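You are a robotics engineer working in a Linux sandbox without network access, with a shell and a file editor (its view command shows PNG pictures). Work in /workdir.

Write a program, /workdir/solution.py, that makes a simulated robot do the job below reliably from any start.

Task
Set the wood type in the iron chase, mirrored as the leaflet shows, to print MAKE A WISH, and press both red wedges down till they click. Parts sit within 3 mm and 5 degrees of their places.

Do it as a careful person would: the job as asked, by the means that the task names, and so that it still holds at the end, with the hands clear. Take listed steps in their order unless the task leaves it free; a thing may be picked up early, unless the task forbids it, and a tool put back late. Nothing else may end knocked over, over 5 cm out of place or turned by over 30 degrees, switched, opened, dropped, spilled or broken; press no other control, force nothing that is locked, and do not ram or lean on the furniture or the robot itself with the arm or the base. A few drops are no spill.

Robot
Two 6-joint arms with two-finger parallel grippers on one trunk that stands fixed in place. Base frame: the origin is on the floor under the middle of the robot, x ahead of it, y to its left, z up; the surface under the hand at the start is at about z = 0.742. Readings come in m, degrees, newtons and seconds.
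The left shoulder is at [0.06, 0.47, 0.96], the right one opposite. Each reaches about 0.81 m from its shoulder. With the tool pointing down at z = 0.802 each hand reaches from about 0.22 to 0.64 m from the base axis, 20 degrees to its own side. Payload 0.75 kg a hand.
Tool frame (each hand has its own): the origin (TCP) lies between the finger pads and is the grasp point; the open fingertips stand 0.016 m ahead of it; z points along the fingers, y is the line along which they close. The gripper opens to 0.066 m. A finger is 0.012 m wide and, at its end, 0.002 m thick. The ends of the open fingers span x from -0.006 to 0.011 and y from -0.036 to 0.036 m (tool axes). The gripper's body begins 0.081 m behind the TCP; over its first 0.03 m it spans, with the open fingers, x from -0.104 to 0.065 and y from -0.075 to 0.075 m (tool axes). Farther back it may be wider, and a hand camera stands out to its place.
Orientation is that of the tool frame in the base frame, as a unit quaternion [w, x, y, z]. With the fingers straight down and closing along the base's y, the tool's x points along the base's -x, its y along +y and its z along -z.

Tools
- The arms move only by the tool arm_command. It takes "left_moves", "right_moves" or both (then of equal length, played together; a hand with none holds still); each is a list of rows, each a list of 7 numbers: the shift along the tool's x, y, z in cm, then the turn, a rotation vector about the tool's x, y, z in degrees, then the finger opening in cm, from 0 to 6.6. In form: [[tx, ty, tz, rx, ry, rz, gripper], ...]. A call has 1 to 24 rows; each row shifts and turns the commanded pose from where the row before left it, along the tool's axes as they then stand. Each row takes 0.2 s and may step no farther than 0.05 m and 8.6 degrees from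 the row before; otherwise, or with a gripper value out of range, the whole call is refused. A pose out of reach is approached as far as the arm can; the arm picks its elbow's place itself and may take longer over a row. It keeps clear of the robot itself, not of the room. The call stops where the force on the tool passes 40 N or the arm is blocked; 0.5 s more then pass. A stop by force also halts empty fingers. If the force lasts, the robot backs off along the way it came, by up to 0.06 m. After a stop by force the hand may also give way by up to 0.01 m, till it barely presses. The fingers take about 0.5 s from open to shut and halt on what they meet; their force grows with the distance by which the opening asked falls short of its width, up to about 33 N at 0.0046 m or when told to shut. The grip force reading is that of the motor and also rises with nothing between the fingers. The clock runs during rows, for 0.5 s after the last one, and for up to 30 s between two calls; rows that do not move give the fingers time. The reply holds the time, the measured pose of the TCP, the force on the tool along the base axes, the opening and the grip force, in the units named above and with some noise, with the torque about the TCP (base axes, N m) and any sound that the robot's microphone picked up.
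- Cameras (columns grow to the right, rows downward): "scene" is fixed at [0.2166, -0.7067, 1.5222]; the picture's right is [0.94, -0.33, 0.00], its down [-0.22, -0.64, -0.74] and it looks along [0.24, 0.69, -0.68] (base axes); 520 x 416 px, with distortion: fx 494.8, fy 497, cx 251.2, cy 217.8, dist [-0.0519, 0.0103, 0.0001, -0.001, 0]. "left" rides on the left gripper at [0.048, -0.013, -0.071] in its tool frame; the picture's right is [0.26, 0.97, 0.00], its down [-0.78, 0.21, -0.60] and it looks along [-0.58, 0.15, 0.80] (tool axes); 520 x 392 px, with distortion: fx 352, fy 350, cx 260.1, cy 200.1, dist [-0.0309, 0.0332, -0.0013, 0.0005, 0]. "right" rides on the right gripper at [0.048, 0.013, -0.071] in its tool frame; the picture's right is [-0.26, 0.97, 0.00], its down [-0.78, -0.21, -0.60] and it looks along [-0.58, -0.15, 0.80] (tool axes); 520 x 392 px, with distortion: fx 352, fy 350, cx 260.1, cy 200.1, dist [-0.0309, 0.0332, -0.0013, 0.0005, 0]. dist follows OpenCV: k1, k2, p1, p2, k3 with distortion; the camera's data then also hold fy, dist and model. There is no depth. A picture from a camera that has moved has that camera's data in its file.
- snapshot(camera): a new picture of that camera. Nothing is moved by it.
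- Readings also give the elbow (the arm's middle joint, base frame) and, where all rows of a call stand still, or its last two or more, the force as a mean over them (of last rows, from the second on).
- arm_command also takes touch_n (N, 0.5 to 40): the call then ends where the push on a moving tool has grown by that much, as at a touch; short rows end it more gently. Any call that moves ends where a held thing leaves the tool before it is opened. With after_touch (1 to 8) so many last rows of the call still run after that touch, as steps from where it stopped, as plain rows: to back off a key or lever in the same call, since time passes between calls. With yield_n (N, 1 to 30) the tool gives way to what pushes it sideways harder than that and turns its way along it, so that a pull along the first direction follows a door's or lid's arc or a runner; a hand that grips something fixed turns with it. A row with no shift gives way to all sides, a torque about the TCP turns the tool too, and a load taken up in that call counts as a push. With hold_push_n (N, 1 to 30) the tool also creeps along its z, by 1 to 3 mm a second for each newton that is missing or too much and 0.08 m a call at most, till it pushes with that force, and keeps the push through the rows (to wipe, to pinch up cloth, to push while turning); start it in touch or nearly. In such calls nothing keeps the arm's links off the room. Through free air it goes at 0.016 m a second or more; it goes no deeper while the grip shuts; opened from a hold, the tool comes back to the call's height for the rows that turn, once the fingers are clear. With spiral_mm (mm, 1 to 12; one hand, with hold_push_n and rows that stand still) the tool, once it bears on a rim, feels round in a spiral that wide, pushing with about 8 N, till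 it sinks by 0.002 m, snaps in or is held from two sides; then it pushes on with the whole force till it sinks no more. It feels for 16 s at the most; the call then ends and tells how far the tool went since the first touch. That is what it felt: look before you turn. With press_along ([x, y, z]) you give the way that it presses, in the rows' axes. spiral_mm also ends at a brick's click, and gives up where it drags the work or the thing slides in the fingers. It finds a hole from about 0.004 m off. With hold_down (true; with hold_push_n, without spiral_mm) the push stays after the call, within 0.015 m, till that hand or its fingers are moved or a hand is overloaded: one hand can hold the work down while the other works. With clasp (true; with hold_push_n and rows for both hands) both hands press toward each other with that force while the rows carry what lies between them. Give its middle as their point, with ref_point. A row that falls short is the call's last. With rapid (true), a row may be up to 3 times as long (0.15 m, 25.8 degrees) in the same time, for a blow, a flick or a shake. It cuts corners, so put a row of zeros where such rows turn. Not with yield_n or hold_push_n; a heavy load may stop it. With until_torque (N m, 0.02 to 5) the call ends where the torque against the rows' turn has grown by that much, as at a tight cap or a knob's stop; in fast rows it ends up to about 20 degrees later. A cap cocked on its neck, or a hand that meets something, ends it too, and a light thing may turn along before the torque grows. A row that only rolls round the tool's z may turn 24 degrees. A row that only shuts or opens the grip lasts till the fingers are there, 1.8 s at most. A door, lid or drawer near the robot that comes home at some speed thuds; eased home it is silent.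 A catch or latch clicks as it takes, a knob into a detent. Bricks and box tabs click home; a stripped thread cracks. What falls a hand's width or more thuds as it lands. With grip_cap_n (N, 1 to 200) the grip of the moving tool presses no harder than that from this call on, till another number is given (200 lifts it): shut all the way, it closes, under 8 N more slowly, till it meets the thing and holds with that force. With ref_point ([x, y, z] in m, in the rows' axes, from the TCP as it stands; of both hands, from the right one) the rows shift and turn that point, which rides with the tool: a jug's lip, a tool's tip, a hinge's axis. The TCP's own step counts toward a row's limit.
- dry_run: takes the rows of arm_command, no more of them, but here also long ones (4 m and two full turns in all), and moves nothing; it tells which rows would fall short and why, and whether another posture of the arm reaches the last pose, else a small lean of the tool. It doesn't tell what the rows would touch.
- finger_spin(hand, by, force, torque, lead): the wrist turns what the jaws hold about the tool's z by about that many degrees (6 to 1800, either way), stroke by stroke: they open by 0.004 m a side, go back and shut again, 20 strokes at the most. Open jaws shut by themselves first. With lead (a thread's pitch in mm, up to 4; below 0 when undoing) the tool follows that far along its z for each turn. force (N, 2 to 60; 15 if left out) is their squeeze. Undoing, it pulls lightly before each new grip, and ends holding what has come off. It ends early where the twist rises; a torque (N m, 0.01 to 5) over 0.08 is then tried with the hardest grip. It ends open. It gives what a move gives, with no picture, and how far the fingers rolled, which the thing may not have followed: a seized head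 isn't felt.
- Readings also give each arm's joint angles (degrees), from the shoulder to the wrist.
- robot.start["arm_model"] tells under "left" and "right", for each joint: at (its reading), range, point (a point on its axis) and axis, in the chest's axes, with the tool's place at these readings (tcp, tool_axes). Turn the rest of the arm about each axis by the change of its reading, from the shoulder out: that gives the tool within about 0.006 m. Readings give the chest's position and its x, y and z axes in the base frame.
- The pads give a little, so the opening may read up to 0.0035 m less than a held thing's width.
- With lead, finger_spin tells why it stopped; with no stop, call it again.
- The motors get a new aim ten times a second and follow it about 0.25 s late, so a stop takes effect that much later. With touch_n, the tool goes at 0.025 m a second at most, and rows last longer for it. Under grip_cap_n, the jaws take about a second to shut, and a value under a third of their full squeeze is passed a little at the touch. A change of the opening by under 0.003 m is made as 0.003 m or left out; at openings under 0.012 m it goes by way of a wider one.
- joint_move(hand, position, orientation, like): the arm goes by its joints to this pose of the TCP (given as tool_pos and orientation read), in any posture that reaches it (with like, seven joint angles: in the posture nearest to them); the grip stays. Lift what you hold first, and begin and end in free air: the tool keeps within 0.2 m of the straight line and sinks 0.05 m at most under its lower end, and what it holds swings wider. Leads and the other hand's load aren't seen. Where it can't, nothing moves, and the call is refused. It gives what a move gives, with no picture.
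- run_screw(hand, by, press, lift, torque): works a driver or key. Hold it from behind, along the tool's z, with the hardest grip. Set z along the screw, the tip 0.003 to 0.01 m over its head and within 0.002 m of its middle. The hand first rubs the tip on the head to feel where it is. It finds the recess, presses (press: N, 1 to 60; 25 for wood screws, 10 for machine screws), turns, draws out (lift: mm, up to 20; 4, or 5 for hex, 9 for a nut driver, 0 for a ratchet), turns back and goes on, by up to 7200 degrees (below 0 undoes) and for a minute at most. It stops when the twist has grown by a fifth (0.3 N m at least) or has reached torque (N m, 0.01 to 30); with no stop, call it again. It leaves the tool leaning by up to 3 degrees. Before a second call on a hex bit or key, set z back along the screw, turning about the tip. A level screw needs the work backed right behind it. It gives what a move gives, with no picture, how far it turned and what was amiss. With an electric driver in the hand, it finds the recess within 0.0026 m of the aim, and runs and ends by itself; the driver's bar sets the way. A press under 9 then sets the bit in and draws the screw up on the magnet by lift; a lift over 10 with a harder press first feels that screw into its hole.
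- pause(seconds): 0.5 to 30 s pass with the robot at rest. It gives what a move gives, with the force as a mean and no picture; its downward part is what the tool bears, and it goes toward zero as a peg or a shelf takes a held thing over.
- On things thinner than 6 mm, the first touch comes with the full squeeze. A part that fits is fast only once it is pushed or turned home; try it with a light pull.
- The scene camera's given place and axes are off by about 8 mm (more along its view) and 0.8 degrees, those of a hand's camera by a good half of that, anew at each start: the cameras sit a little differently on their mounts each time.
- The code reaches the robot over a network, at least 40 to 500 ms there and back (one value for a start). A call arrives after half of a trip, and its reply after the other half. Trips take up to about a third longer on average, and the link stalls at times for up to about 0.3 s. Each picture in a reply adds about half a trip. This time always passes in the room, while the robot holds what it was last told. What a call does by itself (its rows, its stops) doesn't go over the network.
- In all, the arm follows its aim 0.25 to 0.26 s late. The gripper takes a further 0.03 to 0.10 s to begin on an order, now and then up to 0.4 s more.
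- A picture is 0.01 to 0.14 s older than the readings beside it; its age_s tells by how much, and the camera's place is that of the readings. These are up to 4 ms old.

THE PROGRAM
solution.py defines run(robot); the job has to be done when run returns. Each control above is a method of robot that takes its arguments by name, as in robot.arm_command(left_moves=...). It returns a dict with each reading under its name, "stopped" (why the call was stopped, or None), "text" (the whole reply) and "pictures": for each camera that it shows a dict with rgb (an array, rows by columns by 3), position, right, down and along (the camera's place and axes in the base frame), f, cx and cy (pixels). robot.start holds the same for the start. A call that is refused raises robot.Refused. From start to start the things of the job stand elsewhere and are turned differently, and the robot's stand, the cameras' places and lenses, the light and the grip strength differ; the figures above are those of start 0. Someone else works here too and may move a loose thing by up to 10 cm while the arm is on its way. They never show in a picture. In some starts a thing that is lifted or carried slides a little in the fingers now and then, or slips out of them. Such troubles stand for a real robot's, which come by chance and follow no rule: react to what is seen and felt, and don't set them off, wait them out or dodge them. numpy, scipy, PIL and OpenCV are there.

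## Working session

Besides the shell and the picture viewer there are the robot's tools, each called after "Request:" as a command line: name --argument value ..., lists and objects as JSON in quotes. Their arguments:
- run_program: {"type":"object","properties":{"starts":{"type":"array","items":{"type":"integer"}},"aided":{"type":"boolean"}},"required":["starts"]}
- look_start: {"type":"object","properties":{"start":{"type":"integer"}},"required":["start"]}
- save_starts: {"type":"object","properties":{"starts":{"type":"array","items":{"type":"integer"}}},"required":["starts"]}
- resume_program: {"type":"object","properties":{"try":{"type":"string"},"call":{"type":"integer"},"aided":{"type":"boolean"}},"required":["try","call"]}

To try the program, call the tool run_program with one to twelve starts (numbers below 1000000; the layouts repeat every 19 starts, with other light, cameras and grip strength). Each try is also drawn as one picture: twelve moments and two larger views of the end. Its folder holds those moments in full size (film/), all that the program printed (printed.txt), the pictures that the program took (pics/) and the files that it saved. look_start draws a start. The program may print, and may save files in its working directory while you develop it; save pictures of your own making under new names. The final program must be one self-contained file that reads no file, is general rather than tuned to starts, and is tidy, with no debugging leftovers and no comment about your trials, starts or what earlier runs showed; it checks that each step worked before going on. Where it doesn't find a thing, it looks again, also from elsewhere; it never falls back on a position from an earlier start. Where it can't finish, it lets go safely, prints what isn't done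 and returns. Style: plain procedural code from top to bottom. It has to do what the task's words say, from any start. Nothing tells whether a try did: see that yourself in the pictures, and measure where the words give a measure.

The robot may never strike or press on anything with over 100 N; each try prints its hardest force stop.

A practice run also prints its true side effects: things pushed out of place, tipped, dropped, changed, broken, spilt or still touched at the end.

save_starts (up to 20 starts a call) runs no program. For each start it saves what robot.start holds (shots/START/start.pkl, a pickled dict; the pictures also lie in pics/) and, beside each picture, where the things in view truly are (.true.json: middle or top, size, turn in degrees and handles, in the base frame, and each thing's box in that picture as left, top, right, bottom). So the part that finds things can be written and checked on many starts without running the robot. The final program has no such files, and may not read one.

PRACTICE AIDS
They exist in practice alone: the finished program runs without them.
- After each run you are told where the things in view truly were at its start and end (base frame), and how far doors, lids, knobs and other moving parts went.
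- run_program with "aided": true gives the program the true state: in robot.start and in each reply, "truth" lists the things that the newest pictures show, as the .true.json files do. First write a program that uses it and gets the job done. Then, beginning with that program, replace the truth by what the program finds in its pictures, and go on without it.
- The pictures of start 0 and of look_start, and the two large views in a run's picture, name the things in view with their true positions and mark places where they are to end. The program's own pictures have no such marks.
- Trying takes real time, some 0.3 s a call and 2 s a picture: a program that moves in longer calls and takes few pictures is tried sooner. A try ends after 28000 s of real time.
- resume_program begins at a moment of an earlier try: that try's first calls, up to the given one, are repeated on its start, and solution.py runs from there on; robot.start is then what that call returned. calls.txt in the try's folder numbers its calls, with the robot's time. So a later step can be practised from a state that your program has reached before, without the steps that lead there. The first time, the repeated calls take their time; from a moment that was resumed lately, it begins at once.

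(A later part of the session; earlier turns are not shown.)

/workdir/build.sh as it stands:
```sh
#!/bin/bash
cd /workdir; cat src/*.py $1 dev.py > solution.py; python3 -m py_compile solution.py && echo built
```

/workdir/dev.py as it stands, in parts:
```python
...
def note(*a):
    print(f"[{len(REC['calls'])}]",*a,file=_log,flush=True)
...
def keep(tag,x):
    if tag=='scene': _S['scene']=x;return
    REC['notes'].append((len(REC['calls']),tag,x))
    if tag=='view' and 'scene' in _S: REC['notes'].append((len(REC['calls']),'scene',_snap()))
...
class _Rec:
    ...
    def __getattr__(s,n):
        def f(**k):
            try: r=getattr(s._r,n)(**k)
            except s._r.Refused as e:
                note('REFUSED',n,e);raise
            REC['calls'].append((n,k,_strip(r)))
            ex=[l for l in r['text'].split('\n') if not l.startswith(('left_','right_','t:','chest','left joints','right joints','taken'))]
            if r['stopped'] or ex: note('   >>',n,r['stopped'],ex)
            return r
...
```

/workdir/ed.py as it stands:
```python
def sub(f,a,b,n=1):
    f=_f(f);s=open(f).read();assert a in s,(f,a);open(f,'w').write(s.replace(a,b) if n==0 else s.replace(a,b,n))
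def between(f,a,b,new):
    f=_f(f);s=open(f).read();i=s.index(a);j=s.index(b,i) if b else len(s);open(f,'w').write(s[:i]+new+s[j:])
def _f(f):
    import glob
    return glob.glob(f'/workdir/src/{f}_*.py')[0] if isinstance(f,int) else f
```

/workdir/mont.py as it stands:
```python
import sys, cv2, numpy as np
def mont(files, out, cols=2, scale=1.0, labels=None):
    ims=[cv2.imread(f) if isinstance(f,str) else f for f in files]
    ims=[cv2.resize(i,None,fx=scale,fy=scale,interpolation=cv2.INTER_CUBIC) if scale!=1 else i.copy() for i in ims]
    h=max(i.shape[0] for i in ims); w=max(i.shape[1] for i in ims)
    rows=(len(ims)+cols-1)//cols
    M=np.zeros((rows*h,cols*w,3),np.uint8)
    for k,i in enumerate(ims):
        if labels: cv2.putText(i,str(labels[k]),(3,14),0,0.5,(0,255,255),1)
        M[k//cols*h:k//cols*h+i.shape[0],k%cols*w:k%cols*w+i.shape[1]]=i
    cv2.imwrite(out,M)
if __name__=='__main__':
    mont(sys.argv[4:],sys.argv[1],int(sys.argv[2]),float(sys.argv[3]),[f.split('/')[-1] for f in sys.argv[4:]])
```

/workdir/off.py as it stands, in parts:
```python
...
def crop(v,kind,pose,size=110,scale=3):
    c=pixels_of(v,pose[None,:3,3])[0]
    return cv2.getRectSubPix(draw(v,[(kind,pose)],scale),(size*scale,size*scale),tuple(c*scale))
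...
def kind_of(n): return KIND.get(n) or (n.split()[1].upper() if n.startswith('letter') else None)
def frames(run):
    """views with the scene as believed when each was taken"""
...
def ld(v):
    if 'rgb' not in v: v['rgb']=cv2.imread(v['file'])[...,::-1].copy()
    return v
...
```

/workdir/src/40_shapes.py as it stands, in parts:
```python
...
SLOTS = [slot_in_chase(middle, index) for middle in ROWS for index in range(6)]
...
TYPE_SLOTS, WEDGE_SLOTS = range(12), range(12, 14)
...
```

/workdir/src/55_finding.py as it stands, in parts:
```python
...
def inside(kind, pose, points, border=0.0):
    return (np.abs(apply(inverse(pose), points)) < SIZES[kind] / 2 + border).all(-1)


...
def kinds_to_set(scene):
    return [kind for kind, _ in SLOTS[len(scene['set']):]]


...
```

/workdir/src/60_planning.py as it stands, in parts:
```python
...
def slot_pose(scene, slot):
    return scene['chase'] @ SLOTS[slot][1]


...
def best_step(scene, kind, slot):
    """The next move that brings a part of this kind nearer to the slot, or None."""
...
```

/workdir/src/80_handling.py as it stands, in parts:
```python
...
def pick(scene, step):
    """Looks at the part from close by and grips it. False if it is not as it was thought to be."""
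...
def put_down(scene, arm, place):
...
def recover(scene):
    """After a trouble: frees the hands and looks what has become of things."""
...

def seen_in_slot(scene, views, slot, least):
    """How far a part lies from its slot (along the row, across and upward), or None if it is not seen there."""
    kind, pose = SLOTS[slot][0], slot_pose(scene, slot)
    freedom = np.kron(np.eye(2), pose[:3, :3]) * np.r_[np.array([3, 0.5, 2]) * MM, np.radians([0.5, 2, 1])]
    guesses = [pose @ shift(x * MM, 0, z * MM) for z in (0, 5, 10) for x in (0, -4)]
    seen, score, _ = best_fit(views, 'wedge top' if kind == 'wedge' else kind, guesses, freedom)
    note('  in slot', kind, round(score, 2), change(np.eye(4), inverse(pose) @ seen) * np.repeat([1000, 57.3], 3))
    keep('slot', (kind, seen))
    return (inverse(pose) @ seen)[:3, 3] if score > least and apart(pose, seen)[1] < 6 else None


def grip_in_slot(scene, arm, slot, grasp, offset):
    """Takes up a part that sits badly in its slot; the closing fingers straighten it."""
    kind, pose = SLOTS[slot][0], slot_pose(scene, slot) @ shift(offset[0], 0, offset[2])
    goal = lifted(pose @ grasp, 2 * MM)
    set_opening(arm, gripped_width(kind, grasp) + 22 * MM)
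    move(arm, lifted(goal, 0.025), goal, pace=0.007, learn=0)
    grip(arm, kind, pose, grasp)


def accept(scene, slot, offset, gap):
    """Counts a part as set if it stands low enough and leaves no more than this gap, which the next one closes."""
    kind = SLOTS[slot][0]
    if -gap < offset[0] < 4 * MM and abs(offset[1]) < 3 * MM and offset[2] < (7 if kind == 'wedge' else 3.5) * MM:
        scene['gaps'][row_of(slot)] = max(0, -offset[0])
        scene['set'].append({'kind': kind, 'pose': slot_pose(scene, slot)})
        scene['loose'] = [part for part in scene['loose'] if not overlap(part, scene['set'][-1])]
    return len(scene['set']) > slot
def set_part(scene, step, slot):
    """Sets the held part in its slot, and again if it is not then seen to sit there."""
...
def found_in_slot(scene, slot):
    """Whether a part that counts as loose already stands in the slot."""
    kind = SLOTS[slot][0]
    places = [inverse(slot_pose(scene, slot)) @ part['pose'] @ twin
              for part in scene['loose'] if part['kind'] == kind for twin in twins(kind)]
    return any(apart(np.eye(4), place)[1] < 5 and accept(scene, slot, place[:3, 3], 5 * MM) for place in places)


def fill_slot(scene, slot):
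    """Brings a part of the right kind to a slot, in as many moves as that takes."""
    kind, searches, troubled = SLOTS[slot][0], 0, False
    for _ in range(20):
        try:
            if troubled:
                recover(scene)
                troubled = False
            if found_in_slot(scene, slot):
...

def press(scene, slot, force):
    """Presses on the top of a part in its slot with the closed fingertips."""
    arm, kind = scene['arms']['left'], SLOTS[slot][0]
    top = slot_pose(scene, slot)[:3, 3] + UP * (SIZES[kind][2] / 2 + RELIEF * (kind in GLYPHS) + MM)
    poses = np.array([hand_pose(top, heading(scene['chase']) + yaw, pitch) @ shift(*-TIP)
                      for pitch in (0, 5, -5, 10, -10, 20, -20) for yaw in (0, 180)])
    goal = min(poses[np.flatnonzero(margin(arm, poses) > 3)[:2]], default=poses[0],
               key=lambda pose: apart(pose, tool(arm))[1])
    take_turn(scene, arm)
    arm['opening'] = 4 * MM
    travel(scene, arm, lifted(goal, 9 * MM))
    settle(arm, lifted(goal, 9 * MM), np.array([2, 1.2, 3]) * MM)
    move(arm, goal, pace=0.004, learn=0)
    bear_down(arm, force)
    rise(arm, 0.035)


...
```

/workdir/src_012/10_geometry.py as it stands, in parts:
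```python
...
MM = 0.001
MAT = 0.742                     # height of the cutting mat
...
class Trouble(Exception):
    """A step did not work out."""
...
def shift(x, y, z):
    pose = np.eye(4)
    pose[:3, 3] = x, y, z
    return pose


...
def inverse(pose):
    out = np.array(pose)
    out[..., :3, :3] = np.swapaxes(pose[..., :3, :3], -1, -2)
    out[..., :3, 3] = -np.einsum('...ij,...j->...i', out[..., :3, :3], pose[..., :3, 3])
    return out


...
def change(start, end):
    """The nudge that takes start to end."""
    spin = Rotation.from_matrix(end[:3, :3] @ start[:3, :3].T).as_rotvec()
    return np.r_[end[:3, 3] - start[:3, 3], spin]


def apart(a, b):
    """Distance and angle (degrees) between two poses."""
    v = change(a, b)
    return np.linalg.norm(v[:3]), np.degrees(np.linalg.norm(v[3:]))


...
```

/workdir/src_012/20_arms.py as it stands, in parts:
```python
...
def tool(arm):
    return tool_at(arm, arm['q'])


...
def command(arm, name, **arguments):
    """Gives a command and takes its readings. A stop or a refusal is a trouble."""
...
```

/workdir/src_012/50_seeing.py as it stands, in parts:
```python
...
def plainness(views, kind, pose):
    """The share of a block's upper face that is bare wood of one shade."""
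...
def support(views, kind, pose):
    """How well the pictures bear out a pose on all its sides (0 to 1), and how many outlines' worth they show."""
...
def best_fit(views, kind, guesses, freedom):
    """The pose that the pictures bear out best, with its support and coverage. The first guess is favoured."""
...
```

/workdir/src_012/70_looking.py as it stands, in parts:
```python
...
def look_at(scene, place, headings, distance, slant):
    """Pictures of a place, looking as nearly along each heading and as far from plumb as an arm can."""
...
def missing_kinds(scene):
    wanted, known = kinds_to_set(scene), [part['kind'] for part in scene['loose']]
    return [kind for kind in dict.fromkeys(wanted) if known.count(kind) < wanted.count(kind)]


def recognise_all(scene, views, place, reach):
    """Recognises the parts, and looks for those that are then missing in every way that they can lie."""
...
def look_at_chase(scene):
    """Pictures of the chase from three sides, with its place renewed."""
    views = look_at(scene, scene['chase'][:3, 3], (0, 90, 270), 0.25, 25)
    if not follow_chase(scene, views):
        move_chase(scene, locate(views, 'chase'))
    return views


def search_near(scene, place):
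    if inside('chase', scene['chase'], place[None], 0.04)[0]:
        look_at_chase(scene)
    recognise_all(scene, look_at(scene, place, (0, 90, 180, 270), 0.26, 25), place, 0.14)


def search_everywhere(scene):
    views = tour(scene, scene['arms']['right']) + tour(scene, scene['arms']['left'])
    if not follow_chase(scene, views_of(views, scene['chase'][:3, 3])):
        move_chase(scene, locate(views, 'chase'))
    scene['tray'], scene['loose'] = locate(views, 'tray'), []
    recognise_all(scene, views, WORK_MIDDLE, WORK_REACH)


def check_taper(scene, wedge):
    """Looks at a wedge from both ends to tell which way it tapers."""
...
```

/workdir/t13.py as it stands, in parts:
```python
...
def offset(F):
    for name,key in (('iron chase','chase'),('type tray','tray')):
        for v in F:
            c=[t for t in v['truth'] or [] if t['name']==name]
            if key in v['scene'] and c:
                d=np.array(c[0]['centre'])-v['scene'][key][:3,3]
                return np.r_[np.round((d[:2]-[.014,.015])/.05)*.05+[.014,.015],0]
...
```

```bash
cd /workdir && cat > e4.py <<'E'
from ed import *
between(70,"def search_near(","def search_everywhere(",'''def seen_in_slot(scene, views, slot, least):
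    """How far a part lies from its slot (along the row, across and upward), or None if it is not seen there."""
    kind, pose = SLOTS[slot][0], slot_pose(scene, slot)
    freedom = np.kron(np.eye(2), pose[:3, :3]) * np.r_[np.array([3, 0.5, 2]) * MM, np.radians([0.5, 2, 1])]
    guesses = [pose @ shift(x * MM, 0, z * MM) for z in (0, 5, 10) for x in (0, -4)]
    seen, score, _ = best_fit(views, 'wedge top' if kind == 'wedge' else kind, guesses, freedom)
    note('  in slot', kind, round(score, 2), change(np.eye(4), inverse(pose) @ seen) * np.repeat([1000, 57.3], 3))
    keep('slot', (kind, seen))
    return (inverse(pose) @ seen)[:3, 3] if score > least and apart(pose, seen)[1] < 6 else None


def search_near(scene, place):
    """Renews the parts around a place. By the chase, the last block counts as loose again if it is found astray."""
    doubted = None
    if inside('chase', scene['chase'], place[None], 0.04)[0]:
        views, last = look_at_chase(scene), len(scene['set']) - 1
        if last in TYPE_SLOTS and seen_in_slot(scene, views, last, 0.3) is None:
            doubted = scene['set'][last]
    views = look_at(scene, place, (0, 90, 180, 270), 0.26, 25)
    if doubted:
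        scene['set'].pop()
    recognise_all(scene, views, place, 0.14)
    if doubted and doubted['kind'] in missing_kinds(scene):
        scene['set'].append(doubted)


''')
between(80,"def seen_in_slot(","def grip_in_slot(","")
between(80,"def fill_slot(","def press(",'''def fill_up_to(scene, last):
    """Brings a part of the right kind to each empty slot up to this one, in as many moves as that takes."""
    searches, troubled = 0, False
    for _ in range(24):
        try:
            if troubled:
                recover(scene)
                troubled = False
            slot = len(scene['set'])
            if slot > last:
                return
            if found_in_slot(scene, slot):
                continue
            kind = SLOTS[slot][0]
            for part in scene['loose']:
                if kind == part['kind'] == 'wedge' and not part.get('checked'):
                    check_taper(scene, part)
            step = best_step(scene, kind, slot_pose(scene, slot))
            if step is None:
                searches += 1
                if searches > 2:
                    break
                search_everywhere(scene)
                continue
            note('STEP', kind, step['arm']['side'], 'final' * int(step['final']), round(step['cost'], 1), step['slack'], step['part']['pose'][:3, 3] * 1000, '->', step.get('to', np.eye(4))[:3, 3] * 1000)
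            if not pick(scene, step):
                continue
            if step['final']:
                set_part(scene, step, slot)
            else:
                put_down(scene, step['arm'], step['to'])
        except Trouble as trouble:
            note('TROUBLE', trouble)
            troubled = True
    if len(scene['set']) <= last:
        raise Trouble(f'the part "{kinds_to_set(scene)[0]}" could not be set')


''')
sub(90,"fill_slot(","fill_up_to(",0)
E
python e4.py; cat > fault.py <<'E'

# ---- development only: imitates a slip by opening the fingers during a carry
_play=play;_F={'n':0}
def play(arm,rows):
    if 'rng' not in _F: _F['rng']=np.random.default_rng(7+int(abs(arm['robot'].start['left_tool_pos'][0]*1e4+arm['robot'].start['right_tool_pos'][1]*1e6)))
    moving=sum(np.abs(r).sum()>0 for r in rows)
    if arm['load'] and arm['opening']==0 and moving>=2 and _F['n']<4 and arm['aim'] is not None:
        k=int(_F['rng'].integers(1,moving));w=min(arm['width']+0.012,0.066)
        z=np.interp(min(k+2,moving),[0,moving],[tool(arm)[2,3],arm['aim'][2,3]-0.008])
        if z>MAT+0.057 and _F['rng'].random()<0.06:
            _F['n']+=1
            note('TROUBLE INJECTED',arm['load']['kind'],tool(arm)[:3,3]*1000)
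            moves=[[*map(float,r),0.0 if i<k else w*100] for i,r in enumerate(rows[:k+2])][:24]
            command(arm,'arm_command',**{arm['side']+'_moves':moves})
            command(arm,'arm_command',**{arm['side']+'_moves':[[0]*7]*3})
            arm['aim']=None
            raise Trouble('slip')
    _play(arm,rows)
E
sed -i "s/if r\['stopped'\] or ex:/ex=[l for l in ex if not l.startswith('stops so far')]\n            if r['stopped'] or ex:/" dev.py; ./build.sh fault.py
```

```text
built
```

Request:
run_program --starts '[2,30,3,4,5,6]' --aided true

```text
start 2: the program ran to its end; ended at 1123 s after 594 calls; force stops 0; side effects: none; picture: runs/014_start2/film.png
truly, at the start (base frame, m): letter m block middle [0.519, -0.046, 0.764], turned -85.0 degrees; letter a block middle [0.454, 0.109, 0.764], turned 91.0 degrees; letter k block middle [0.458, -0.138, 0.764], turned 125.0 degrees; letter e block middle [0.469, -0.014, 0.764], turned -23.0 degrees; blank spacer block middle [0.454, 0.047, 0.763], turned -93.0 degrees; letter a block middle [0.519, -0.108, 0.764], turned -85.0 degrees; star block middle [0.315, -0.073, 0.754], turned -53.0 degrees; letter w block middle [0.32, -0.158, 0.754], turned 26.0 degrees; letter i block middle [0.39, -0.062, 0.764], turned -51.0 degrees; letter s block middle [0.519, 0.078, 0.764], turned -91.0 degrees; letter h block middle [0.389, 0.109, 0.764], turned -90.0 degrees; exclamation mark block middle [0.519, 0.016, 0.764], turned 92.0 degrees; red wedge middle [0.414, -0.204, 0.75], turned 64.0 degrees; red wedge middle [0.328, 0.003, 0.75], turned 162.0 degrees; iron chase middle [0.474, 0.285, 0.75], turned -90.0 degrees; type tray middle [0.454, -0.015, 0.75], turned -90.0 degrees
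truly, at the end (base frame, m): letter m block middle [0.502, 0.219, 0.758], turned -90.0 degrees; letter a block middle [0.503, 0.249, 0.758], turned -90.0 degrees; letter k block middle [0.503, 0.275, 0.758], turned -90.0 degrees; letter e block middle [0.503, 0.299, 0.758], turned -90.0 degrees; blank spacer block middle [0.502, 0.317, 0.757], turned 90.0 degrees; letter a block middle [0.502, 0.337, 0.758], turned -90.0 degrees; star block middle [0.446, 0.22, 0.758], turned -90.0 degrees; letter w block middle [0.446, 0.257, 0.758], turned -90.0 degrees; letter i block middle [0.445, 0.281, 0.758], turned -90.0 degrees; letter s block middle [0.445, 0.3, 0.758], turned -90.0 degrees; letter h block middle [0.445, 0.324, 0.758], turned 90.0 degrees; exclamation mark block middle [0.445, 0.344, 0.758], turned -90.0 degrees; red wedge middle [0.445, 0.36, 0.761], turned 90.0 degrees; red wedge middle [0.502, 0.36, 0.761], turned -90.0 degrees; folded blue t-shirt middle [0.419, 0.57, 0.773], turned -89.0 degrees; iron chase middle [0.474, 0.285, 0.75], turned -90.0 degrees

start 30: the program ran to its end; ended at 1280 s after 657 calls; force stops 0; side effects: none; picture: runs/014_start30/film.png
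truly, at the start (base frame, m): letter m block middle [0.519, -0.046, 0.764], turned -85.0 degrees; letter a block middle [0.454, 0.109, 0.764], turned 91.0 degrees; letter k block middle [0.415, -0.032, 0.764], turned 167.0 degrees; letter e block middle [0.49, -0.199, 0.754], turned -4.0 degrees; blank spacer block middle [0.373, -0.026, 0.763], turned 23.0 degrees; letter a block middle [0.519, -0.108, 0.764], turned -85.0 degrees; star block middle [0.389, 0.058, 0.764], turned 4.0 degrees; letter w block middle [0.313, -0.109, 0.754], turned -67.0 degrees; letter i block middle [0.462, -0.011, 0.764], turned -153.0 degrees; letter s block middle [0.519, 0.078, 0.764], turned -91.0 degrees; letter h block middle [0.344, 0.183, 0.754], turned -55.0 degrees; exclamation mark block middle [0.519, 0.016, 0.764], turned 92.0 degrees; red wedge middle [0.449, -0.206, 0.75], turned -70.0 degrees; red wedge middle [0.323, 0.011, 0.75], turned -22.0 degrees; type tray middle [0.454, -0.015, 0.75], turned -90.0 degrees; purple album page middle [0.524, -0.355, 0.756], turned -90.0 degrees
truly, at the end (base frame, m): letter m block middle [0.503, 0.219, 0.758], turned -90.0 degrees; letter a block middle [0.503, 0.249, 0.758], turned -90.0 degrees; letter k block middle [0.472, 0.171, 0.755], turned -94.0 degrees; letter e block middle [0.49, -0.199, 0.754], turned -4.0 degrees; blank spacer block middle [0.373, -0.026, 0.763], turned 23.0 degrees; letter a block middle [0.519, -0.108, 0.764], turned -85.0 degrees; star block middle [0.389, 0.058, 0.764], turned 4.0 degrees; letter w block middle [0.313, -0.109, 0.754], turned -67.0 degrees; letter i block middle [0.462, -0.011, 0.764], turned -153.0 degrees; letter s block middle [0.519, 0.078, 0.764], turned -91.0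 degrees; letter h block middle [0.344, 0.183, 0.754], turned -55.0 degrees; exclamation mark block middle [0.519, 0.016, 0.764], turned 92.0 degrees; red wedge middle [0.449, -0.206, 0.75], turned -70.0 degrees; red wedge middle [0.323, 0.011, 0.75], turned -22.0 degrees; folded blue t-shirt middle [0.419, 0.57, 0.773], turned -89.0 degrees; iron chase middle [0.474, 0.285, 0.75], turned -90.0 degrees
Not done: the part "K" could not be set; still to be set: K, E, spacer, A, star, W, I, S, H, !, wedge, wedge

start 3: the program ran to its end; ended at 1103 s after 612 calls; force stops 0; side effects: none; picture: runs/014_start3/film.png
truly, at the start (base frame, m): letter m block middle [0.519, -0.196, 0.764], turned -85.0 degrees; letter a block middle [0.454, -0.041, 0.764], turned 91.0 degrees; letter k block middle [0.372, -0.356, 0.754], turned 49.0 degrees; letter e block middle [0.447, -0.357, 0.754], turned 48.0 degrees; blank spacer block middle [0.478, -0.089, 0.763], turned 10.0 degrees; letter a block middle [0.519, -0.258, 0.764], turned -85.0 degrees; star block middle [0.319, -0.156, 0.754], turned 128.0 degrees; letter w block middle [0.416, -0.091, 0.764], turned -66.0 degrees; letter i block middle [0.401, -0.238, 0.764], turned -144.0 degrees; letter s block middle [0.519, -0.072, 0.764], turned -91.0 degrees; letter h block middle [0.315, -0.029, 0.754], turned 140.0 degrees; exclamation mark block middle [0.519, -0.134, 0.764], turned 92.0 degrees; red wedge middle [0.323, -0.265, 0.75], turned -173.0 degrees; red wedge middle [0.405, -0.293, 0.76], turned 163.0 degrees; iron chase middle [0.474, 0.135, 0.75], turned -90.0 degrees; type tray middle [0.454, -0.165, 0.75], turned -90.0 degrees
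truly, at the end (base frame, m): letter m block middle [0.503, 0.069, 0.758], turned -90.0 degrees; letter a block middle [0.503, 0.099, 0.758], turned -90.0 degrees; letter k block middle [0.503, 0.125, 0.758], turned -90.0 degrees; letter e block middle [0.503, 0.149, 0.758], turned -90.0 degrees; blank spacer block middle [0.503, 0.167, 0.757], turned 90.0 degrees; letter a block middle [0.503, 0.187, 0.758], turned -90.0 degrees; star block middle [0.445, 0.07, 0.758], turned -90.0 degrees; letter w block middle [0.446, 0.107, 0.758], turned -90.0 degrees; letter i block middle [0.446, 0.131, 0.758], turned 90.0 degrees; letter s block middle [0.445, 0.149, 0.758], turned 90.0 degrees; letter h block middle [0.446, 0.174, 0.758], turned 90.0 degrees; exclamation mark block middle [0.446, 0.194, 0.758], turned -90.0 degrees; red wedge middle [0.446, 0.209, 0.761], turned -90.0 degrees; red wedge middle [0.503, 0.209, 0.761], turned 91.0 degrees; folded blue t-shirt middle [0.419, 0.42, 0.773], turned -89.0 degrees; folded blue t-shirt middle [0.429, 0.424, 0.752], turned -91.0 degrees

start 4: the program ran to its end; ended at 1644 s after 734 calls; force stops 0; side effects: none; picture: runs/014_start4/film.png
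truly, at the start (base frame, m): letter m block middle [0.551, -0.029, 0.764], turned -174.0 degrees; letter a block middle [0.504, 0.109, 0.764], turned 91.0 degrees; letter k block middle [0.346, -0.08, 0.754], turned -67.0 degrees; letter e block middle [0.421, 0.061, 0.764], turned 171.0 degrees; blank spacer block middle [0.478, -0.161, 0.763], turned -78.0 degrees; letter a block middle [0.569, -0.108, 0.764], turned -85.0 degrees; star block middle [0.35, 0.013, 0.754], turned -134.0 degrees; letter w block middle [0.354, -0.154, 0.754], turned -83.0 degrees; letter i block middle [0.456, -0.093, 0.764], turned 18.0 degrees; letter s block middle [0.569, 0.078, 0.764], turned -91.0 degrees; letter h block middle [0.439, 0.109, 0.764], turned -90.0 degrees; exclamation mark block middle [0.569, 0.016, 0.764], turned 92.0 degrees; red wedge middle [0.469, -0.024, 0.76], turned -177.0 degrees; red wedge middle [0.533, -0.197, 0.75], turned 89.0 degrees; type tray middle [0.504, -0.015, 0.75], turned -90.0 degrees; iron chase middle [0.524, 0.285, 0.75], turned -90.0 degrees
truly, at the end (base frame, m): letter m block middle [0.554, 0.219, 0.758], turned -90.0 degrees; letter a block middle [0.553, 0.249, 0.758], turned -90.0 degrees; letter k block middle [0.553, 0.275, 0.758], turned -90.0 degrees; letter e block middle [0.553, 0.299, 0.758], turned -90.0 degrees; blank spacer block middle [0.553, 0.317, 0.757], turned -90.0 degrees; letter a block middle [0.553, 0.337, 0.758], turned -90.0 degrees; star block middle [0.496, 0.22, 0.758], turned -90.0 degrees; letter w block middle [0.496, 0.256, 0.758], turned -90.0 degrees; letter i block middle [0.496, 0.281, 0.758], turned 90.0 degrees; letter s block middle [0.496, 0.299, 0.758], turned -90.0 degrees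; letter h block middle [0.496, 0.323, 0.758], turned -90.0 degrees; exclamation mark block middle [0.496, 0.343, 0.758], turned -90.0 degrees; red wedge middle [0.553, 0.359, 0.761], turned 90.0 degrees; red wedge middle [0.496, 0.359, 0.761], turned 90.0 degrees; folded blue t-shirt middle [0.469, 0.57, 0.773], turned -89.0 degrees; folded blue t-shirt middle [0.479, 0.574, 0.752], turned -91.0 degrees

start 5: the program ran to its end; ended at 1258 s after 694 calls; force stops 0; side effects: none; picture: runs/014_start5/film.png
truly, at the start (base frame, m): letter m block middle [0.569, -0.146, 0.764], turned -85.0 degrees; letter a block middle [0.504, 0.009, 0.764], turned 91.0 degrees; letter k block middle [0.488, -0.105, 0.764], turned -127.0 degrees; letter e block middle [0.36, -0.246, 0.754], turned -83.0 degrees; blank spacer block middle [0.359, -0.084, 0.753], turned -20.0 degrees; letter a block middle [0.569, -0.208, 0.764], turned -85.0 degrees; star block middle [0.498, -0.312, 0.754], turned -14.0 degrees; letter w block middle [0.374, -0.146, 0.754], turned 131.0 degrees; letter i block middle [0.43, -0.053, 0.764], turned 72.0 degrees; letter s block middle [0.569, -0.022, 0.764], turned -91.0 degrees; letter h block middle [0.374, 0.015, 0.754], turned 27.0 degrees; exclamation mark block middle [0.569, -0.084, 0.764], turned 92.0 degrees; red wedge middle [0.451, -0.162, 0.76], turned 85.0 degrees; red wedge middle [0.515, -0.19, 0.76], turned -58.0 degrees; purple album page middle [0.574, -0.455, 0.756], turned -90.0 degrees; blue album page middle [0.662, -0.455, 0.756], turned -90.0 degrees
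truly, at the end (base frame, m): letter m block middle [0.553, 0.118, 0.758], turned -90.0 degrees; letter a block middle [0.554, 0.236, 0.758], turned -90.0 degrees; letter k block middle [0.553, 0.175, 0.758], turned -90.0 degrees; letter e block middle [0.554, 0.199, 0.758], turned -90.0 degrees; blank spacer block middle [0.554, 0.216, 0.757], turned -90.0 degrees; letter a block middle [0.553, 0.148, 0.758], turned -90.0 degrees; star block middle [0.496, 0.12, 0.758], turned -90.0 degrees; letter w block middle [0.496, 0.157, 0.758], turned -90.0 degrees; letter i block middle [0.497, 0.181, 0.758], turned 90.0 degrees; letter s block middle [0.497, 0.199, 0.758], turned -90.0 degrees; letter h block middle [0.497, 0.224, 0.758], turned -90.0 degrees; exclamation mark block middle [0.497, 0.243, 0.758], turned -90.0 degrees; red wedge middle [0.554, 0.259, 0.761], turned -91.0 degrees; red wedge middle [0.497, 0.259, 0.761], turned 90.0 degrees; folded blue t-shirt middle [0.469, 0.47, 0.773], turned -89.0 degrees; purple album page middle [0.574, -0.455, 0.756], turned -90.0 degrees

start 6: the program ran to its end; ended at 1516 s after 743 calls; force stops 0; side effects: none; picture: runs/014_start6/film.png
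truly, at the start (base frame, m): letter m block middle [0.469, -0.096, 0.764], turned -85.0 degrees; letter a block middle [0.404, 0.059, 0.764], turned 91.0 degrees; letter k block middle [0.369, -0.259, 0.754], turned -68.0 degrees; letter e block middle [0.392, -0.064, 0.764], turned -15.0 degrees; blank spacer block middle [0.336, -0.159, 0.763], turned 168.0 degrees; letter a block middle [0.469, -0.158, 0.764], turned -85.0 degrees; star block middle [0.273, -0.086, 0.754], turned -153.0 degrees; letter w block middle [0.25, -0.166, 0.754], turned -155.0 degrees; letter i block middle [0.435, -0.259, 0.754], turned -26.0 degrees; letter s block middle [0.469, 0.028, 0.764], turned -91.0 degrees; letter h block middle [0.331, 0.05, 0.764], turned 169.0 degrees; exclamation mark block middle [0.469, -0.034, 0.764], turned 92.0 degrees; red wedge middle [0.327, -0.048, 0.76], turned 36.0 degrees; red wedge middle [0.316, -0.254, 0.75], turned -175.0 degrees; type tray middle [0.404, -0.065, 0.75], turned -90.0 degrees; iron chase middle [0.424, 0.235, 0.75], turned -90.0 degrees
truly, at the end (base frame, m): letter m block middle [0.453, 0.169, 0.758], turned -90.0 degrees; letter a block middle [0.453, 0.199, 0.758], turned -90.0 degrees; letter k block middle [0.453, 0.225, 0.758], turned -90.0 degrees; letter e block middle [0.453, 0.249, 0.758], turned -90.0 degrees; blank spacer block middle [0.453, 0.267, 0.757], turned 90.0 degrees; letter a block middle [0.453, 0.287, 0.758], turned -89.0 degrees; star block middle [0.396, 0.17, 0.758], turned -90.0 degrees; letter w block middle [0.395, 0.207, 0.758], turned -90.0 degrees; letter i block middle [0.396, 0.231, 0.758], turned -90.0 degrees; letter s block middle [0.396, 0.249, 0.758], turned -90.0 degrees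; letter h block middle [0.395, 0.274, 0.758], turned -90.0 degrees; exclamation mark block middle [0.396, 0.293, 0.758], turned -90.0 degrees; red wedge middle [0.453, 0.309, 0.761], turned -89.0 degrees; red wedge middle [0.396, 0.309, 0.761], turned 90.0 degrees; folded blue t-shirt middle [0.369, 0.52, 0.773], turned -89.0 degrees; purple album page middle [0.474, -0.405, 0.756], turned -90.0 degrees
```

```bash
cd /workdir && for s in 2 30 3 4 5 6; do d=runs/014_start$s; echo "== $s snaps $(grep -c 'heard: snap' $d/log.txt) downs $(grep -c ' down ' $d/log.txt) steps $(grep -c STEP $d/log.txt)"; grep -E "TROUBLE|missing \['|no longer|>>|Error" $d/log.txt | grep -v "heard: snap\|TROUBLE slip" | uniq | cut -c1-90 | head -16; done; awk -F'[][]' '$2>=140' runs/014_start30/log.txt | grep -E "STEP|again K|no longer|TROUBLE|width|put|load" | cut -c1-130 | head -50
```

```text
== 2 snaps 2 downs 18 steps 28
[126] no longer clear
[183] TROUBLE INJECTED spacer [440.5  39.5 806.7]
[325] TROUBLE INJECTED I [432.6 276.3 781.2]
== 30 snaps 0 downs 2 steps 27
[77] TROUBLE INJECTED M [287.   71.9 771.6]
[135] TROUBLE INJECTED K [393.2 -44.2 775.8]
[174] TROUBLE INJECTED K [430.1  92.4 779.7]
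[188] missing ['H']
[195] TROUBLE INJECTED K [431.7  84.7 807.6]
[218] missing ['K', 'H']
[218] missing ['H']
[271] missing ['K']
[298] missing ['K']
[319] missing ['K']
[340] missing ['K']
[361] missing ['K']
[382] missing ['K']
[403] missing ['K']
[424] missing ['K']
[445] missing ['K']
== 3 snaps 2 downs 15 steps 30
[144] TROUBLE INJECTED K [309.3  24.4 808.2]
[166] missing ['K']
== 4 snaps 2 downs 16 steps 33
[79] TROUBLE INJECTED M [342.4  74.9 817.1]
[161] TROUBLE INJECTED E [403.2  48.9 816.1]
[184] missing ['E']
[212] missing ['E']
[242] missing ['E']
[295] missing ['E']
[308] missing ['E']
== 5 snaps 2 downs 15 steps 31
[471] TROUBLE INJECTED wedge [343.   94.7 817.7]
[590] TROUBLE INJECTED wedge [337.9  30.9 817.5]
== 6 snaps 2 downs 14 steps 33
[74] TROUBLE INJECTED M [360.7 -15.9 780.9]
[252] TROUBLE INJECTED star [261.7 -98.7 767.1]
[526]    >> arm_command stopped in row 9 (right hand): the held thing left the tool; the c
[526] TROUBLE the right arm stopped: stopped in row 9 (right hand): the held thing left th
[597] TROUBLE INJECTED wedge [341.3  15.7 789.1]
[627] TROUBLE INJECTED wedge [339.9  54.2 776.6]
[679]    >> arm_command None ["left hand out of reach, approached as far as the arm can: r
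[679] TROUBLE the left arm stopped: out of reach
[152] STEP K left  3.8 (0, 0) [401.3 -45.5 762.8] -> [430.1  89.7 762.5]
[156]     again K 0.78 1.0 [-0.   0.2 -0.1]
[159]   width 24.9 26.00000000000001
[164]   load 0.68 0 [ 0.1  0.3  0.3  0.  -0.  -0.5]
[165]   put [ 0.1 -1.4 -0.3] 7.791329984785267
[167] STEP K left final 0.7 (0, 0) [430.1  88.2 762.5] -> [0. 0. 0.]
[171]     again K 0.78 1.0 [ 0.2  0.  -0.6]
[174]   width 32.7 34.0
[174] TROUBLE INJECTED K [430.1  92.4 779.7]
[176] TROUBLE slip
[188]     again K 0.7 4.0 [-0.  0. -0.]
[188]     again K 0.7 4.0 [0. 0. 0.]
[188] STEP K left final 0.7 (0, 0) [432.1  87.4 762.2] -> [0. 0. 0.]
[191]     again K 0.65 1.0 [ 0.3 -0.3  0.1]
[194]   width 32.7 34.0
[195] TROUBLE INJECTED K [431.7  84.7 807.6]
[197] TROUBLE slip
[218]     again K 0.69 3.0 [-0.  -0.   0.1]
[271] STEP K right  12.4 (0, 0) [ 649.1 -460.6  754.9] -> [ 389.8 -129.8  765. ]
[275]     again K 0.3 1.0 [ 3.3 -1.   0.1]
[275] STEP K left  14.1 (0, 0) [457.6 156.2 757. ] -> [429.8  90.2 764.5]
[280]     again K 0.13 1.0 [ 0.2 -1.3 -0.4]
[298] STEP K left  8.6 (0, 0) [457.7 157.3 755.4] -> [429.8  90.3 765. ]
[301]     again K 0.14 2.48 [0. 0. 0.]
[319] STEP K left  8.6 (0, 0) [457.8 157.4 755.4] -> [429.8  90.3 765. ]
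[322]     again K 0.14 2.48 [0.  0.3 0.5]
[340] STEP K left  8.6 (0, 0) [457.6 157.2 755.5] -> [429.8  90.3 765. ]
[343]     again K 0.15 2.48 [0.2 0.2 0.4]
[361] STEP K left  8.6 (0, 0) [457.7 157.4 755.2] -> [429.8  90.3 765. ]
[364]     again K 0.16 2.48 [ 0.1 -0.   0.2]
[382] STEP K left  8.6 (0, 0) [457.7 157.3 755.5] -> [429.8  90.3 765. ]
[385]     again K 0.16 2.48 [0.  0.1 0.4]
[403] STEP K left  8.6 (0, 0) [457.8 157.3 755.5] -> [429.8  90.3 765. ]
[406]     again K 0.16 2.48 [0.  0.  0.4]
[424] STEP K left  8.6 (0, 0) [457.6 157.4 755.3] -> [429.8  90.3 765. ]
[427]     again K 0.14 2.48 [ 0.3 -0.2  0.5]
[445] STEP K left  8.6 (0, 0) [457.6 157.4 755.3] -> [429.8  90.3 765. ]
[448]     again K 0.14 2.48 [0.2 0.1 0.2]
[466] STEP K left  8.6 (0, 0) [457.6 157.4 755.3] -> [429.8  90.3 765. ]
[469]     again K 0.14 2.48 [ 0.1 -0.   0.5]
[487] STEP K left  8.6 (0, 0) [457.6 157.4 755.3] -> [429.8  90.3 765. ]
[490]     again K 0.15 2.48 [ 0.2 -0.1  0.3]
[508] STEP K left  8.6 (0, 0) [457.6 157.5 755.4] -> [429.8  90.3 765. ]
[511]     again K 0.16 2.48 [ 0.1 -0.   0.3]
[529] STEP K left  8.6 (0, 0) [457.5 157.2 755.3] -> [429.9  90.3 765. ]
[532]     again K 0.15 2.48 [0.1 0.3 0.6]
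[550] STEP K left  8.6 (0, 0) [457.6 157.4 755.3] -> [429.8  90.4 765. ]
[553]     again K 0.13 2.48 [ 0.5 -0.3  0.4]
[571] STEP K left  8.6 (0, 0) [457.7 157.5 755.6] -> [429.8  90.4 765. ]
[574]     again K 0.16 2.48 [ 0.3 -0.2  0.4]
```

```bash
cd /workdir && cat > t23.py <<'E'
# python t23.py RUN kind n...   crops with the believed pose of that kind
from t13 import *
run,kind=sys.argv[1:3];ns=[int(x) for x in sys.argv[3:]]
A=frames(run);off=offset(A);ims=[];L=[]
for i,v in enumerate(A):
    if v['n'] in ns:
        ld(v);P=[p for w in A[i:i+8] for p in w['scene']['loose'] if p['kind']==kind]
        T=[t for t in v['truth'] if kind_of(t['name'])==kind]
        if T: print(v['n'],T[0]['centre'],T[0]['yaw'],T[0]['tilt'],T[0]['foot_top_z'],end=' ')
        if P:
            print(((P[0]['pose'][:3,3]+off)*1000).round(),P[0]['pose'][2,:3].round(2),np.round(support([v],kind,P[0]['pose']),2),round(plainness([v],kind,P[0]['pose']),2));ims.append(crop(v,kind,P[0]['pose'],150,2));L.append(v['n'])
mont(ims,'v/a.png',4,labels=L)
E
python - <<'E'
from off import *
for r,a,b in(('014_start30',176,302),('014_start4',162,312)): print([v['n'] for v in frames(r) if a<=v['n']<=b])
E
python t23.py 014_start30 K 275 280 292 294 296 298 301; awk -F'[][]' '$2>=160 && $2<=330' runs/014_start4/log.txt | grep -E "STEP|again E|no longer|TROUBLE|width|put|load|missing \['" | cut -c1-130
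```

```text
[182, 184, 186, 188, 191, 204, 206, 208, 212, 214, 216, 218, 223, 225, 227, 229, 231, 233, 235, 237, 239, 241, 243, 245, 247, 251, 253, 255, 257, 259, 261, 263, 265, 267, 269, 271, 275, 280, 284, 286, 288, 292, 294, 296, 298, 301]
[170, 172, 174, 178, 180, 182, 184, 187, 192, 195, 198, 200, 202, 206, 208, 210, 212, 215, 224, 233, 236, 238, 240, 242, 247, 249, 251, 253, 255, 257, 259, 261, 263, 265, 267, 269, 271, 275, 277, 279, 281, 283, 285, 287, 289, 291, 293, 295, 298, 302, 304, 306, 308, 311]
275 [0.472, 0.171, 0.755] -94.0 90 [0.742, 0.768] [472. 171. 757.] [ 0.  0. -1.] [0. 0.] 0.0
280 [0.472, 0.171, 0.755] -94.0 90 [0.742, 0.768] [472. 171. 757.] [ 0.  0. -1.] [0.09 1.  ] 0.4
292 [0.472, 0.171, 0.755] -94.0 90 [0.742, 0.768] [472. 172. 755.] [1. 0. 0.] [0.66 1.  ] 1.0
294 [0.472, 0.171, 0.755] -94.0 90 [0.742, 0.768] [472. 172. 755.] [1. 0. 0.] [0.63 1.  ] 1.0
296 [0.472, 0.171, 0.755] -94.0 90 [0.742, 0.768] [472. 172. 755.] [1. 0. 0.] [0.48 2.48] 1.0
298 [0.472, 0.171, 0.755] -94.0 90 [0.742, 0.768] [472. 172. 755.] [1. 0. 0.] [0.65 1.  ] 1.0
301 [0.472, 0.171, 0.755] -94.0 90 [0.742, 0.768] [472. 172. 755.] [1. 0. 0.] [0.14 2.48] 0.36
[160]   width 32.800000000000004 34.0
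[161] TROUBLE INJECTED E [403.2  48.9 816.1]
[163] TROUBLE slip
[184] missing ['E']
[184] missing ['E']
[184] STEP E left  9.1 (0, 0) [490.8 218.9 762.8] -> [399.4 190.1 759. ]
[187]     again E 0.32 1.0 [0. 0. 0.]
[187] STEP E left  10.1 (0, 0) [420.2 134.2 770.1] -> [339.4 130.1 759. ]
[192]     again E 0.16 1.0 [ 0.8 -5.6 -7.6]
[192]     again E 0.0 0.0 [0. 0. 0.]
[192] STEP E left  6.4 (0, 0) [445.8 144.4 789. ] -> [399.4 190.1 752.5]
[195]     again E 0.02 2.71 [ 0.9 -0.4 -5.7]
[212] missing ['E']
[212] missing ['E']
[212] STEP E left  9.5 (0, 0) [490.4 221.4 762.9] -> [399.6 190.2 759. ]
[215]     again E 0.73 1.0 [-1.8 -1.3  4.8]
[220]   width 20.8 22.000000000000007
[224]   load unclear 0.0 0 [-0. -0.  0. -0.  0.  0.]
[224]   load unclear 0.0 0 [-4.  0.  0. -0.  0.  0.]
[225]   put [ 0.3  0.5 -0. ] 14.331129725447035
[227] STEP E left  5.3 (0, 0) [399.9 190.7 759. ] -> [399.6 190.2 752.5]
[233]     again E 0.25 2.46 [ 0.  -0.4  1.1]
[242] missing ['E']
[242] missing ['E']
[295] missing ['E']
[295] STEP E left  8.1 (0, 0) [403.9 192.7 758.6] -> [400.1 190.1 759. ]
[298]     again E 0.31 2.71 [0. 0. 0.]
[308] missing ['E']
[308] missing ['E']
[308] STEP E left  8.2 (0, 0) [403.6 193.4 758.3] -> [400.1 190.1 759. ]
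[311]     again E 0.67 1.0 [-0.3 -0.3  0.7]
[314]   width 22.0 21.000000000000004
[318]   load unclear 0.1 0 [-0.5 -0.   1.3 -0.   0.1  0.2]
[318]   load unclear 0.11 0 [-3.3  0.3  4.5  0.1 -0.1 -0.5]
[319]   put [ 1.4 -0.9 -0.3] 15.825879674167819
[321] STEP E left  5.3 (0, 0) [401.7 189.  759. ] -> [400.1 190.1 752.5]
[324]     again E 0.42 2.42 [-3.4 -1.9  0.1]
[327]   width 20.8 22.000000000000004
```

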